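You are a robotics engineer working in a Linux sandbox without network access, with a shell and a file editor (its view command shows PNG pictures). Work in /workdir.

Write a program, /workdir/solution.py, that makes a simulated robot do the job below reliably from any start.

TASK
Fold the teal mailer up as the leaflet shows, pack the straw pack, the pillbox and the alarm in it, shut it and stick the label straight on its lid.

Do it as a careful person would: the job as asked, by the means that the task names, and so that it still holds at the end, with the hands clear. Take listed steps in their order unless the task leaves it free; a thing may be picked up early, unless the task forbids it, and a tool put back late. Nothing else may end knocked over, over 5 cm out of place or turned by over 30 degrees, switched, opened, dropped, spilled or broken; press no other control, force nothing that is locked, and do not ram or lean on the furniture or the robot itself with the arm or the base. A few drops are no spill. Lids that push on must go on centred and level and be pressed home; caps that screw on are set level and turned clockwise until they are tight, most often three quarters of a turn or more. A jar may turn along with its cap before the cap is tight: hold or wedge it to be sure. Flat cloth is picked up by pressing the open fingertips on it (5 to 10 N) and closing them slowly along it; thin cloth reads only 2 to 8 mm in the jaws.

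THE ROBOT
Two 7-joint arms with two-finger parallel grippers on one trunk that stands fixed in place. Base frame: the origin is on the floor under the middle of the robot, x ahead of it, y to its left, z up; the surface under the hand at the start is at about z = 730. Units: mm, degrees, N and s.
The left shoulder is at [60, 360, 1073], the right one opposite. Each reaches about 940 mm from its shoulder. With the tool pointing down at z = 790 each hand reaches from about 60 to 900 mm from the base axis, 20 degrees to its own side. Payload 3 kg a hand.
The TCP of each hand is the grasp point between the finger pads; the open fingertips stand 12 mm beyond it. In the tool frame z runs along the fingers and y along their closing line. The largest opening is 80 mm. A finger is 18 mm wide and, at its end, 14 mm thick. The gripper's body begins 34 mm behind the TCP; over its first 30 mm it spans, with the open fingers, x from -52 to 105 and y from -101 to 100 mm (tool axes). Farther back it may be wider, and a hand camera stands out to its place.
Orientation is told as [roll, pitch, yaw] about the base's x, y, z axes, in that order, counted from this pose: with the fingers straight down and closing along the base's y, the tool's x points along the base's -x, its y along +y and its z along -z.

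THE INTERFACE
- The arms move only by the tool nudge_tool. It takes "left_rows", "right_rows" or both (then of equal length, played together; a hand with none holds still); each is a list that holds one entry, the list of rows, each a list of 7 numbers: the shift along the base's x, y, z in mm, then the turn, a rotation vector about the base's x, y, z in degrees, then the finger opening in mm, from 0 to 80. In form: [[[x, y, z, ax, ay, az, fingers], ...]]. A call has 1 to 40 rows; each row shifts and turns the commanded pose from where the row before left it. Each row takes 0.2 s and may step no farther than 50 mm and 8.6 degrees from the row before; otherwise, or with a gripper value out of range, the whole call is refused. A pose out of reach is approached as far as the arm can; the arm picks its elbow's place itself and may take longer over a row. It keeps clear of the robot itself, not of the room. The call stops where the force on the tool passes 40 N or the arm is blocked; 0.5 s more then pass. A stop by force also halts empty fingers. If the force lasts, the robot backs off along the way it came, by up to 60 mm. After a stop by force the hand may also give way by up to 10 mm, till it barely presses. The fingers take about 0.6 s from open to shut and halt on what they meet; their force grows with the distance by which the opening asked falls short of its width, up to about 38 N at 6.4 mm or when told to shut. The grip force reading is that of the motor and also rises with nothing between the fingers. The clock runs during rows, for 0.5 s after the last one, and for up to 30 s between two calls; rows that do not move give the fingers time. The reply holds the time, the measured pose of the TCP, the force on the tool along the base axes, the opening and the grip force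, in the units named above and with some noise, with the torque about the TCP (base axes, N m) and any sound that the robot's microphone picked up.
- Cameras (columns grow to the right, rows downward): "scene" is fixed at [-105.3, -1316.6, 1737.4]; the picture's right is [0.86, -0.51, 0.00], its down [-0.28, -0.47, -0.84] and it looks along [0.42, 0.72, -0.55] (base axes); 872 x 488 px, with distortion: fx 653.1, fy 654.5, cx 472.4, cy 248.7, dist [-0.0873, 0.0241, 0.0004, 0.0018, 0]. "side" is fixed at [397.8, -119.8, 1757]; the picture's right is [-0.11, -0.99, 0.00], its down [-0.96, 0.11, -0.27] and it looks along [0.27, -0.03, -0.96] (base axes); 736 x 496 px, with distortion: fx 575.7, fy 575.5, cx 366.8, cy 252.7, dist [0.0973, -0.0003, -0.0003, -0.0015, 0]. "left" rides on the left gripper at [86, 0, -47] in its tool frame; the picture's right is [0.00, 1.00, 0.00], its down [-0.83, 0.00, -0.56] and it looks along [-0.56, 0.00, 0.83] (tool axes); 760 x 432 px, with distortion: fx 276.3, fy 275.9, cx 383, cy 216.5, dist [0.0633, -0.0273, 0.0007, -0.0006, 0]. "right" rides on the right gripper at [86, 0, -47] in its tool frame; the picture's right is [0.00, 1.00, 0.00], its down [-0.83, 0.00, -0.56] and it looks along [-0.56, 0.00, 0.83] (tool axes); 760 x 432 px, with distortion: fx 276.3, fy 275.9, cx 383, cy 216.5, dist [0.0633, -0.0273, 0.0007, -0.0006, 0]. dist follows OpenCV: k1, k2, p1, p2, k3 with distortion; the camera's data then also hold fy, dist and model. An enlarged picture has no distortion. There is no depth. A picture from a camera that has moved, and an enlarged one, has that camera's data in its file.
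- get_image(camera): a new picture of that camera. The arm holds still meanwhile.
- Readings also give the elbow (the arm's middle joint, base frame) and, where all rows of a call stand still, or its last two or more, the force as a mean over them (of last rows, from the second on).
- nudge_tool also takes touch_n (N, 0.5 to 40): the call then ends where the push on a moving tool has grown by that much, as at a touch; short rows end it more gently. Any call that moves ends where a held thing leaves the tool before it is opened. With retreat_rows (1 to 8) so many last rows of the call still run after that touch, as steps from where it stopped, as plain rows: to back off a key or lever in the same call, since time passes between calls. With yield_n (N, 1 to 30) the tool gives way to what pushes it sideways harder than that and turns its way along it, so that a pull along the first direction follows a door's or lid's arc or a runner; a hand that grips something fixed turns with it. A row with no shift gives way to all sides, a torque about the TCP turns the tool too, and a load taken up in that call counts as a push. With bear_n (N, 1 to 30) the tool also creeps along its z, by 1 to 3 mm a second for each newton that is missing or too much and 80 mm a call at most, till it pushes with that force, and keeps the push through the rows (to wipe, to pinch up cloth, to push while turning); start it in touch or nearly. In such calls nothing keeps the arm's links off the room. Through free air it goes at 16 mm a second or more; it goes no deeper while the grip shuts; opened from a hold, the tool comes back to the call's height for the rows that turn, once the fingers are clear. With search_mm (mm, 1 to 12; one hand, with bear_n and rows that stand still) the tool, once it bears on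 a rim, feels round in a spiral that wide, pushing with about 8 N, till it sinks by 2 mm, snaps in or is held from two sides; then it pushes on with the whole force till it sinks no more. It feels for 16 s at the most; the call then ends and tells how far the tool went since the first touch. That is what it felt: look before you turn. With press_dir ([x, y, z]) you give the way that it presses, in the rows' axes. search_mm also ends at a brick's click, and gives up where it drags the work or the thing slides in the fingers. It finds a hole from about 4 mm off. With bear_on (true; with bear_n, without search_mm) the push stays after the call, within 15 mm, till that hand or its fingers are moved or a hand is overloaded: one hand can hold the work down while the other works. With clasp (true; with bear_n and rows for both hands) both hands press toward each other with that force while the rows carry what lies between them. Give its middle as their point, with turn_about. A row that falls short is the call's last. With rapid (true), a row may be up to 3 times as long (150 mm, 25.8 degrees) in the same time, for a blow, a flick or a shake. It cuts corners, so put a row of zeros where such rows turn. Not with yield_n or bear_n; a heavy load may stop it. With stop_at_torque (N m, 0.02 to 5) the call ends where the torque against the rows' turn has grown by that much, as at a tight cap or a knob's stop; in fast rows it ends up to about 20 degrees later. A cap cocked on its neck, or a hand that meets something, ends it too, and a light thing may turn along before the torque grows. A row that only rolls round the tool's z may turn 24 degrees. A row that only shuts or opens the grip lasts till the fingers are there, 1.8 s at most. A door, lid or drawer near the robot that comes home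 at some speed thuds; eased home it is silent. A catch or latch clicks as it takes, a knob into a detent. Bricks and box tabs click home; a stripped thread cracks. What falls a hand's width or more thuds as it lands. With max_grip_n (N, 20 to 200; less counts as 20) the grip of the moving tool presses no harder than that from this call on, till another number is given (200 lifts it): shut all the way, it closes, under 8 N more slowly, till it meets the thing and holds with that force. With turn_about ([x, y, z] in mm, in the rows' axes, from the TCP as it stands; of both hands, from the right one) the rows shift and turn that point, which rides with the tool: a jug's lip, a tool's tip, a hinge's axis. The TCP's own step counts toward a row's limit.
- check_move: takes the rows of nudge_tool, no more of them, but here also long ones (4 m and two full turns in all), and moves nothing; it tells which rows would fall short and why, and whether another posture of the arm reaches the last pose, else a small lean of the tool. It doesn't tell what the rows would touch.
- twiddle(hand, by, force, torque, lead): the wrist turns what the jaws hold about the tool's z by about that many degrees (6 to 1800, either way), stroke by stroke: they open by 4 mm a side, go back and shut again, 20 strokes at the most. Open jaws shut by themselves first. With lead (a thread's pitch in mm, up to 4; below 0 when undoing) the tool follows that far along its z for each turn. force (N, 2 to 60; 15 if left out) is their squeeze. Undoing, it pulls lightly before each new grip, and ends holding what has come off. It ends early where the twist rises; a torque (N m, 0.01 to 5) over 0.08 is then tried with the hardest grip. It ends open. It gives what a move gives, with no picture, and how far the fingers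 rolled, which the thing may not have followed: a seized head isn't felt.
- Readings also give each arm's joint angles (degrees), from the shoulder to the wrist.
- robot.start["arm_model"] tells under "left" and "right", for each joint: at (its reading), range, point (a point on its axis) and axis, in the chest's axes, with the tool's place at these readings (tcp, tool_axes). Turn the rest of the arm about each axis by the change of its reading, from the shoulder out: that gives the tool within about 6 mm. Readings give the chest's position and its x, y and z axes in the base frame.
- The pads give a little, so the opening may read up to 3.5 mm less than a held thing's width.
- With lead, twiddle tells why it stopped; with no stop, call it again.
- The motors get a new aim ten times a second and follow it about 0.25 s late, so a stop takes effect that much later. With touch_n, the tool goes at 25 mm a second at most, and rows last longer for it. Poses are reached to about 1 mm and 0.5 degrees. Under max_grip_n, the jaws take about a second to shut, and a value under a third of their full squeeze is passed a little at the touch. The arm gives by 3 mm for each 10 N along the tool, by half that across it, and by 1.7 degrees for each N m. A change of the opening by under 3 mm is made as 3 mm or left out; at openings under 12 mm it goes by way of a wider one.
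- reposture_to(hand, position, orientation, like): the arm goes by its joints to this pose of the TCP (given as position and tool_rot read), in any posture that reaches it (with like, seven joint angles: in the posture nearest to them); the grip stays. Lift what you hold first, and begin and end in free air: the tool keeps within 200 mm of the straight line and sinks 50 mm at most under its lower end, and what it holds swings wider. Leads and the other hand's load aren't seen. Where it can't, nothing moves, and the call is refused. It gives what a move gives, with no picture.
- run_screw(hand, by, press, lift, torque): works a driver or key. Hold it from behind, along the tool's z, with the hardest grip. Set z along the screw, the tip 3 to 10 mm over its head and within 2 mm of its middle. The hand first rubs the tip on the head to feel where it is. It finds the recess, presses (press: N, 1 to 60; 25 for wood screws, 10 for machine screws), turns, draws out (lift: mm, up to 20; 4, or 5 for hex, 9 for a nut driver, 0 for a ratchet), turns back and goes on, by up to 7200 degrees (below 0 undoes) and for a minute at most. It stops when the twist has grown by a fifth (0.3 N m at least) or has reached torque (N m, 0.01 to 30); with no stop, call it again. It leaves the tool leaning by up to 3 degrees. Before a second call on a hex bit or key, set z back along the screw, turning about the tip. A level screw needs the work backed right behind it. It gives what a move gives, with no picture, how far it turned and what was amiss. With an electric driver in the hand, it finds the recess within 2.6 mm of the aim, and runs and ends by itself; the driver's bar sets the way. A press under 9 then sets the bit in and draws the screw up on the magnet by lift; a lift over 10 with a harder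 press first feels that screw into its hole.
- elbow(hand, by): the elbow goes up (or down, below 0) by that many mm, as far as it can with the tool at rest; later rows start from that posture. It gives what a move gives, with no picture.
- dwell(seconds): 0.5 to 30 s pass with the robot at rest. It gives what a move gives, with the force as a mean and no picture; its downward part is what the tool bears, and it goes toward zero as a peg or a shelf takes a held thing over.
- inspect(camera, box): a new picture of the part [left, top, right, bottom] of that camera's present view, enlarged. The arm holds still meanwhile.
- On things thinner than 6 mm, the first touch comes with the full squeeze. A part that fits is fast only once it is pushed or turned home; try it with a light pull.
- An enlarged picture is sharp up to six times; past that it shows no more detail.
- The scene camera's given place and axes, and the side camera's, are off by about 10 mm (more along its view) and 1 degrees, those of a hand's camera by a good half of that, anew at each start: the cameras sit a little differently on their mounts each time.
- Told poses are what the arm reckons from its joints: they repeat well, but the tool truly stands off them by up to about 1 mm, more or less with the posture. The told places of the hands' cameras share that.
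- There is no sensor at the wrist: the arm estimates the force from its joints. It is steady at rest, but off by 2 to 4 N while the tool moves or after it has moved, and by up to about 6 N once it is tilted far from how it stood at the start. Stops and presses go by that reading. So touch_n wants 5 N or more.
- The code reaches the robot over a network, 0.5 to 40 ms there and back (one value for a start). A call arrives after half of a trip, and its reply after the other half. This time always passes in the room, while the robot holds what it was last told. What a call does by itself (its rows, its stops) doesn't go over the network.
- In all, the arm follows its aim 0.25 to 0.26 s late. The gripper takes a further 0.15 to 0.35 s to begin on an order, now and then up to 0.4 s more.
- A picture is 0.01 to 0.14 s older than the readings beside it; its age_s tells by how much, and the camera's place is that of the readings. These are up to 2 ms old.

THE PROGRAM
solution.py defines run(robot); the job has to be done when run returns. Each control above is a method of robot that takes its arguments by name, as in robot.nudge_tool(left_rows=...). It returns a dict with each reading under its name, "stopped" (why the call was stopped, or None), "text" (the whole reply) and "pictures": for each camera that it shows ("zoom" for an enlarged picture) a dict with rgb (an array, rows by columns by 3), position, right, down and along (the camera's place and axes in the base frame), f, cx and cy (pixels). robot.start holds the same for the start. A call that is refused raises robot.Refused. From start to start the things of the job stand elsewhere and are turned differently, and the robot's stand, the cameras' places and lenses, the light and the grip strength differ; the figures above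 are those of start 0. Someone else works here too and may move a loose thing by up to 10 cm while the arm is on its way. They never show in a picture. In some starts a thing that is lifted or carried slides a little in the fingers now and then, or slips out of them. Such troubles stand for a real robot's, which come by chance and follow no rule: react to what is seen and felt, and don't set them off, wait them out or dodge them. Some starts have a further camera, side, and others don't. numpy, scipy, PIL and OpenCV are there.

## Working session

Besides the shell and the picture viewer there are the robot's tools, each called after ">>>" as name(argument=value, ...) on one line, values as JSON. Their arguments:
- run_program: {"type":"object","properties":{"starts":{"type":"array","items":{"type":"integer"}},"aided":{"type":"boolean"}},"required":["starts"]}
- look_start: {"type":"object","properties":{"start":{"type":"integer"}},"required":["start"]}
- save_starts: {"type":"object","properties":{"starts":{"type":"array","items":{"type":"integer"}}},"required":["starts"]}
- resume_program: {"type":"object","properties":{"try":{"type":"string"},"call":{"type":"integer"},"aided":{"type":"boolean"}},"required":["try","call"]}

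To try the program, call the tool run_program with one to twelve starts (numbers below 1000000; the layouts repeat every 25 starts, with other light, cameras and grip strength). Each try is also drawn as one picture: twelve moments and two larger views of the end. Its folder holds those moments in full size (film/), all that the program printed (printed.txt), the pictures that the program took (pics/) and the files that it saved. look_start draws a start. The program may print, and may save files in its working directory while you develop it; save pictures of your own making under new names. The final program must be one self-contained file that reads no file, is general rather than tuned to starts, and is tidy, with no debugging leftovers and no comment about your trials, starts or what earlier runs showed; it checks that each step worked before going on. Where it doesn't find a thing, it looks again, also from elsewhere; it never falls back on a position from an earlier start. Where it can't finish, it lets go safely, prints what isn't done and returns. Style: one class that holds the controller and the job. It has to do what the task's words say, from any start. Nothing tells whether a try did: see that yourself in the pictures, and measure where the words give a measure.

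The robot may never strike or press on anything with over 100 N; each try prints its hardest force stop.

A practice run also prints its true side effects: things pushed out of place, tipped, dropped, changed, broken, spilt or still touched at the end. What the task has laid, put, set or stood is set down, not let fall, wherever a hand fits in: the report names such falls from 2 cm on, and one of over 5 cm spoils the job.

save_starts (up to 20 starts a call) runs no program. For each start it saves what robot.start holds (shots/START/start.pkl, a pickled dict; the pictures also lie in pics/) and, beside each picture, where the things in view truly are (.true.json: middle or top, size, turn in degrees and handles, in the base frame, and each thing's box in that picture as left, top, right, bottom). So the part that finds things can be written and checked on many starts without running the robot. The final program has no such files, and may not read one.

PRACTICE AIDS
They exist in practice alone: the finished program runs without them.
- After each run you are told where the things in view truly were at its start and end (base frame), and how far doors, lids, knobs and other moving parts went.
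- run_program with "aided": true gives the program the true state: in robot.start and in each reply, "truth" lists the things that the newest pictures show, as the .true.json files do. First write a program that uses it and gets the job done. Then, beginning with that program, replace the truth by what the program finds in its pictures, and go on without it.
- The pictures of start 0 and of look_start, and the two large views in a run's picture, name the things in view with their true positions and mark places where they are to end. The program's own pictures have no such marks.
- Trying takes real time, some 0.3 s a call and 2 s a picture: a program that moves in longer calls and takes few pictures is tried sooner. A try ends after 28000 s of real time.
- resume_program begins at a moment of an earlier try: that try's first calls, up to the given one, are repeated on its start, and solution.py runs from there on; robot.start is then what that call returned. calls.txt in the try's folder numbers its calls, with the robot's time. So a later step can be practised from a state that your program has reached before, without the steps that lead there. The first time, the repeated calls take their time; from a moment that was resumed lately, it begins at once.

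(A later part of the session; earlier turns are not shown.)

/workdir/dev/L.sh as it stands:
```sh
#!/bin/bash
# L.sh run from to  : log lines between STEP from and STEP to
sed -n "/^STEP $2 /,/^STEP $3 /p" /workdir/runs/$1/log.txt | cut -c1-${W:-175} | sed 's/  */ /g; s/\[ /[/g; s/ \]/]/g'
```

```bash
cd /workdir; W=160 dev/L.sh 070_start1 5 10 | grep -v "approach\|leave\|feel c... . F" | head -62; echo ====; W=160 dev/L.sh 070_start12 8 10 | grep -v "approach\|leave"| head -40
```

```text
STEP 5 fold in the right front ear call 116 t 286.1
 bear c125 r F[0 -3 19] [0.3 0.8 0.1] 
 pinch c128 l[-105 98 111] e[-1 -1 0] F[0 1 0] g3/22 r F[0 -3 19] [0.4 0.4 0.3] lbe -10 
 bend c129 l[-104 54 121] e[0 -1 0] F[-1 0 -1] g3/22 r F[0 -3 19] [0.4 0.4 0.3] lbe -10 
 ease c131 l[-104 63 121] e[0 -1 1] F[0 1 0] g3/22 r F[1 -3 20] [0.4 0.4 0.3] lbe -10 
 look c139 t325 [537.7 -60.8 -90.2] err [0.2 0.3 0.2] share 0.92 fw 84/84 *bw 84/85 *l -6/-6 lbe 0/-10 cpu 1
 pinch c147 l F[0 0 1] [0.3 0.9 0.1] lbe -10 
 bend c150 l F[0 -1 0] r[72 -30 29] e[0 1 0] F[1 1 1] g0/18 [0.7 -0.5 -0.4] rfe 156 bw 80 lbe -10 
 look c161 t379 [537.5 -61.4 -90.1] err [-0.4 0.5 0.1] share 0.91 fw 84/84 bw 78/79 l -3/-4 *rfe 91/93 lbe 0/-10 cpu 1
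 ear right front ear 92 92.7
STEP 6 fold in the left back ear call 161 t 379.0
 bear c171 r F[0 -6 21] [0.2 1. -0.3] 
 bend c174 l[-37 33 35] e[0 -1 -1] F[0 -1 2] g34/0 r F[0 -4 20] [-0.1 0.2 0.1] lbe 149 bw 69 
 look c182 t431 [537.9 -61.4 -90.1] err [-0.4 0.1 0.1] share 0.93 fw 84/84 bw 69/69 l -3/-3 *lbe 93/88 cpu 1
 ear left back ear 88 88.2
STEP 7 fold in the left front ear call 182 t 430.8
 bear c190 r F[2 -4 20] [-0.5 0.6 0.3] 
 pinch c193 l[-104 97 113] e[0 0 1] F[-2 1 0] g3/22 r F[2 -4 19] [-0.4 1.1 0.1] 
 bend c194 l[-104 55 122] e[0 0 1] F[-1 0 0] g3/22 r F[2 -4 19] [-0.4 1.1 0.1] 
 ease c196 l[-103 63 122] e[1 -1 1] F[-1 -1 0] g3/22 r F[2 -4 19] [-0.4 1.1 0.1] 
 look c204 t469 [537.8 -60.7 -89.9] err [0.3 0.2 -0.1] share 0.95 fw 84/84 *bw 85/86 *l -4/-5 cpu 1
 pinch c212 r F[0 0 -1] [0.2 -0.4 -0.3] 
 bend c215 l[-72 -30 29] e[0 1 1] F[1 1 0] g0/18 r F[1 -2 0] [-0.2 -1.3 0.3] lfe 153 bw 81 
 look c226 t524 [537. -61.2 -90.1] err [-0.2 0. 0.1] share 0.94 fw 84/84 bw 79/79 l -3/-4 *lfe 92/91 cpu 1
 ear left front ear 92 91.2
STEP 8 roll the right side over call 226 t 523.8
 pinch c234 l F[1 0 0] [-0.1 1.6 -0.1] 
 wedge c238 l F[-1 -1 0] r[222 -14 10] e[0 1 0] F[1 -1 1] g0/16 [-0.7 1. -0.1] low 5 
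 lift c240 l F[0 0 6] r[156 -21 92] e[0 0 0] F[2 0 3] g0/16 [0.8 1.2 0.1] riw 7 fw 91 rwt 7 row 59 
 over c241 l F[-2 -1 6] r[91 -20 55] e[1 0 1] F[1 -1 4] g80/0 [0.9 1.5 -0.2] rwt 58 row 90 riw 33 fw 91 
 down c246 r[83 -22 29] e[1 0 0] F[0 0 1] g44/1 [7.7 1.3 0.8] riw 64 row 88 rwt 75 
 feel c247 r[90 -21 26] e[1 1 1] F[0 1 3] g10/8 [-0.3 2.5 -0.1] riw 110 row 90 rwt 69 
 bear c248 r[90 -21 21] e[0 0 0] F[3 -5 27] g10/5 [-0.3 2.6 0.2] row 90 riw 104 rwt 76 
 SOUND call 250 heard: click
 bear c250 r[88 -20 20] e[0 0 0] F[4 -6 29] g22/0 [-1.3 2.6 0.2] riw 95 row 90 rwt 85 
 look c256 t591 [538.9 -60.1 -89.7] err [-0.1 1.1 -0.3] share 0.94 fw 89/88 bw 88/88 l -2/-3 *row 89/90 *rwt 90/84 *riw 90/96 cpu 1
STEP 9 roll the left side over call 256 t 590.9
 pinch c262 r F[1 -1 0] [-0.2 0.5 -0.5] riw 96 rwt 84 
 wedge c266 l[-221 -16 10] e[1 -1 0] F[-1 1 1] g0/17 r F[0 1 0] [1.4 0.6 0.1] riw 96 rwt 84 
 lift c268 l[-156 -23 92] e[0 -1 0] F[-1 -1 0] g0/18 r F[1 -1 7] [1. 1.6 -0.6] liw 7 riw 96 lwt 8 rwt 83 low 58 
 over c269 l[-90 -21 54] e[0 -1 1] F[-1 -1 2] g80/0 r F[2 -1 6] [1. 1.6 -0.6] lwt 80 low 90 liw 10 riw 96 rwt 83 
 feel c270 l[-90 -21 55] e[0 -1 1] F[-1 -1 2] g80/0 r F[2 -1 6] [1. 1.6 -0.6] lwt 80 low 90 liw 10 riw 96 rwt 83 
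 down c274 l[-82 -23 30] e[0 -1 1] F[0 1 2] g44/0 [-7.3 1.6 -1.3] liw 38 low 89 lwt 98 riw 96 
 feel c275 l[-89 -23 27] e[0 -1 2] F[1 1 4] g19/19 [-4. 3.7 -0.5] liw 81 low 90 lwt 84 riw 96 
 bear c276 l[-89 -23 26] e[0 0 0] F[-3 -4 28] g18/18 [-4. 4.6 -0.1] liw 85 low 90 lwt 81 riw 96 
 bear c278 l[-88 -21 19] e[0 0 0] F[-6 -5 28] g23/3 [-5. 4.6 -0.1] liw 74 low 89 lwt 90 riw 96 
 feel c279 l[-88 -21 19] e[2 1 -6] F[3 1 13] g22/21 [-3. 5.5 -0.1] liw 78 low 89 lwt 88 riw 96 
 bear c280 l[-87 -21 19] e[0 0 0] F[-2 -1 28] g21/21 [-3. 5.7 0.2] liw 78 low 89 lwt 87 riw 96 
 bear c282 l[-86 -20 19] e[0 0 0] F[-5 -7 28] g22/1 [-2. 7.7 0.7] liw 78 low 89 lwt 87 riw 96 
 feel c283 l[-88 -21 20] e[2 1 -5] F[3 1 14] g21/22 [-2.6 6.7 0.2] liw 80 low 89 lwt 86 riw 96 
 bear c284 l[-88 -21 20] e[0 0 0] F[-1 -1 29] g21/21 [-2.6 6.7 0.2] liw 80 low 89 lwt 86 riw 96 
 bear c286 l[-87 -19 20] e[0 0 0] F[-6 -4 30] g22/1 [-0.6 8.5 0.5] liw 84 low 89 lwt 83 riw 96 
 feel c287 l[-87 -21 20] e[2 1 -5] F[2 5 18] g18/22 [-1.6 7.7 0.1] liw 87 low 89 lwt 81 riw 96 
 bear c288 l[-88 -21 20] e[0 0 0] F[0 2 30] g18/21 [-1.6 7.7 0.2] liw 89 low 89 lwt 80 riw 96 
 bear c290 l[-87 -20 21] e[0 0 0] F[-6 -5 28] g22/0 [-1. 8.7 0.7] liw 93 low 90 lwt 77 riw 96 
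 look c296 t688 [538.4 -52.9 -94.2] err [0.1 0.6 0.2] share 0.71 fw 91/90 bw 88/89 l -0/-2 rwt 90/83 riw 90/96 *low 53/52 *lwt 77/53 *liw 88/55 cpu 1
 posture right [-40 1 51 131 15 47 -89] -> [14 1 -3 131 16 47 -90] miss 32
 pinch c304 r F[0 0 2] [0.1 0.2 0.] riw 96 rwt 83 
 over c307 l[-66 -24 60] e[-1 0 0] F[-1 1 0] g80/0 r F[1 -1 0] [0.3 0.1 0.3] liw 54 lwt 53 low 78 riw 96 rwt 83 
 feel c308 l[-66 -24 60] e[-1 0 0] F[-1 1 0] g80/0 r F[1 -1 0] [0. 0.1 0.2] liw 54 lwt 53 low 78 riw 96 rwt 83 
 STOP call 312 stopped in row 10 (left hand): the held thing left the tool; the commanded pose is now the measured one
 down c313 l[-81 -22 30] e[1 0 1] F[-1 1 2] g46/10 [31.8 6.6 1.7] lfe 86 liw 77 lwt 36 
====
STEP 8 roll the right side over call 322 t 711.8
 pinch c328 l F[1 1 1] [-0.2 0.6 0.5] 
 wedge c332 l F[0 0 0] r[221 -15 10] e[0 0 0] F[0 0 -1] g0/26 [-0.9 0.1 -0.2] low 4 
 lift c334 l F[0 0 6] r[156 -22 93] e[0 0 1] F[0 1 0] g0/26 [-1.2 1.5 0.6] riw 7 fw 91 rwt 8 row 58 
 over c335 l F[-2 1 7] r[90 -20 56] e[0 0 2] F[1 2 2] g80/0 [-1.1 1.2 0.5] rwt 63 row 90 riw 27 fw 91 
 feel c336 l F[-1 1 7] r[90 -20 56] e[0 0 2] F[0 2 2] g80/0 [-1.1 1.2 0.5] rwt 63 row 90 riw 27 fw 91 
 down c340 r[82 -22 30] e[0 0 1] F[1 1 2] g44/1 [8.2 0.9 1.3] riw 65 row 90 rwt 72 
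 feel c341 r[89 -22 26] e[0 0 1] F[0 1 0] g9/22 [-0.8 2.9 0.1] riw 111 row 90 rwt 69 
 bear c342 r[89 -21 20] e[0 0 0] F[7 -5 28] g10/7 [-0.8 2.9 0.1] row 90 riw 102 rwt 77 
 SOUND call 344 heard: click
 bear c344 r[87 -21 19] e[0 0 0] F[4 -6 28] g22/0 [-1.8 2.9 0.1] riw 93 row 90 rwt 86 fw 88 
 look c350 t774 [522.2 42. -89.3] err [1. -0.2 -0.7] share 0.97 fw 89/88 bw 88/88 l -3/-3 *row 88/90 *rwt 90/86 *riw 90/94 cpu 1
STEP 9 roll the left side over call 350 t 773.8
 pinch c357 r F[1 2 0] [0.6 -1.2 -0.1] rwt 86 
 wedge c361 l[-222 -15 11] e[0 0 1] F[0 1 0] g0/26 r F[-1 2 0] [2. -0.7 0.3] rwt 85 
 lift c363 l[-156 -21 93] e[0 0 1] F[0 1 0] g0/26 r F[0 1 5] [1.6 0.3 -0.4] liw 7 riw 94 lwt 8 rwt 85 low 57 
 over c364 l[-91 -21 55] e[-1 -1 1] F[-1 0 3] g80/0 r F[-1 4 3] [1.5 -0.1 -0.1] lwt 80 low 90 liw 10 riw 94 rwt 85 
 feel c365 l[-91 -21 55] e[0 -1 1] F[0 1 3] g80/0 r F[-1 3 4] [1.5 -0.1 -0.1] lwt 80 low 90 liw 9 riw 94 rwt 85 
 down c369 l[-83 -22 30] e[0 0 1] F[1 1 1] g44/1 [-8.5 -0.7 -1.2] liw 38 low 89 lwt 98 riw 94 
 feel c370 l[-89 -22 28] e[0 0 3] F[2 0 7] g17/24 [-3.5 1.4 -0.3] liw 88 low 90 lwt 79 riw 94 
 bear c371 l[-89 -21 28] e[0 0 0] F[-1 -5 29] g17/21 [-3.5 2.4 -0.3] liw 91 low 90 lwt 77 riw 94 
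 bear c373 l[-89 -20 19] e[0 0 0] F[-5 -4 31] g23/3 [-4.5 3.1 -0.2] liw 75 low 89 lwt 89 riw 94 
 feel c374 l[-87 -21 20] e[2 1 -5] F[4 3 14] g21/32 [-2.5 3.7 0.2] liw 80 low 89 lwt 86 riw 94 
 bear c375 l[-88 -21 20] e[0 0 0] F[1 1 28] g20/31 [-2.8 4.2 0.6] liw 82 low 89 lwt 85 riw 94 
 bear c377 l[-87 -20 20] e[0 0 0] F[-4 -4 28] g22/0 [-1.8 5.2 0.6] liw 82 low 89 lwt 85 riw 94 
 feel c378 l[-87 -21 20] e[2 1 -5] F[4 3 16] g21/33 [-2.8 4.4 0.3] liw 78 low 89 lwt 88 riw 94 
 bear c379 l[-88 -21 20] e[0 0 0] F[2 0 29] g21/33 [-2.8 5.2 0.6] liw 80 low 89 lwt 86 riw 94 
 bear c381 l[-87 -20 20] e[0 0 0] F[-4 -6 30] g22/2 [-2.8 6.2 0.6] liw 76 low 89 lwt 89 riw 94 
 feel c382 l[-87 -20 20] e[2 2 -5] F[3 4 15] g21/32 [-2.5 5.2 0.] liw 78 low 89 lwt 87 riw 94 
 bear c383 l[-87 -20 20] e[0 0 0] F[2 2 29] g21/30 [-2.8 5.4 0.3] liw 80 low 89 lwt 86 riw 94 
 bear c385 l[-86 -20 20] e[0 0 0] F[-5 -7 30] g22/2 [-2.5 7.3 0.8] liw 76 low 89 lwt 88 riw 94 
 look c391 t868 [514.1 63.8 -96.1] err [0.8 0. 0.1] share 0.79 fw 91/90 bw 88/89 l -1/-2 rwt 90/85 riw 90/94 *low 53/52 *lwt 72/53 *liw 78/54 cpu 1
 pinch c398 r[40 -54 36] e[0 0 -1] F[0 1 0] g3/34 [1. -1.1 0.2] riw 94 rwt 85 
 look c405 t890 [517.1 39.6 -89.7] err [1.1 -0.1 -0.3] share 0.84 fw 90/90 bw 89/89 l -1/-2 rwt 90/85 riw 90/94 low 53/51 lwt 63/52 liw 76/53 cpu 1
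 pinch c412 r F[0 1 0] [1.5 1.5 -0.2] riw 94 rwt 85 
 over c415 l[-66 -24 61] e[-1 -1 1] F[-1 0 1] g80/0 r F[0 1 0] [1.7 1.4 -0.6] liw 53 lwt 52 low 78 riw 94 rwt 85 
 feel c416 l[-66 -24 61] e[-1 -1 1] F[0 0 0] g80/0 r F[0 1 0] [1.7 1.4 -0.6] liw 53 lwt 52 low 78 riw 94 rwt 85 
 STOP call 420 stopped in row 10 (left hand): the held thing left the tool; the commanded pose is now the measured one
 down c421 l[-82 -22 30] e[0 0 1] F[0 -1 3] g47/9 [33.8 5. 0.2] lfe 86 liw 64 lwt 49 
 feel c422 l[-88 -22 26] e[1 0 1] F[-1 1 3] g38/33 [25.1 4.2 -0.8] low 70 liw 149 lwt -38 lbe 88 
```

```bash
cd /workdir; ls; wc -l src/*.py
```

```text
__pycache__
dev
main.py
pics
runs
shots
solution.py
src
src_v1
start0
   383 src/a_head.py
   259 src/b_arm.py
   345 src/c_paths.py
   285 src/e_move.py
   279 src/f_see.py
   143 src/g_plan.py
   474 src/h_job.py
  2168 total
```

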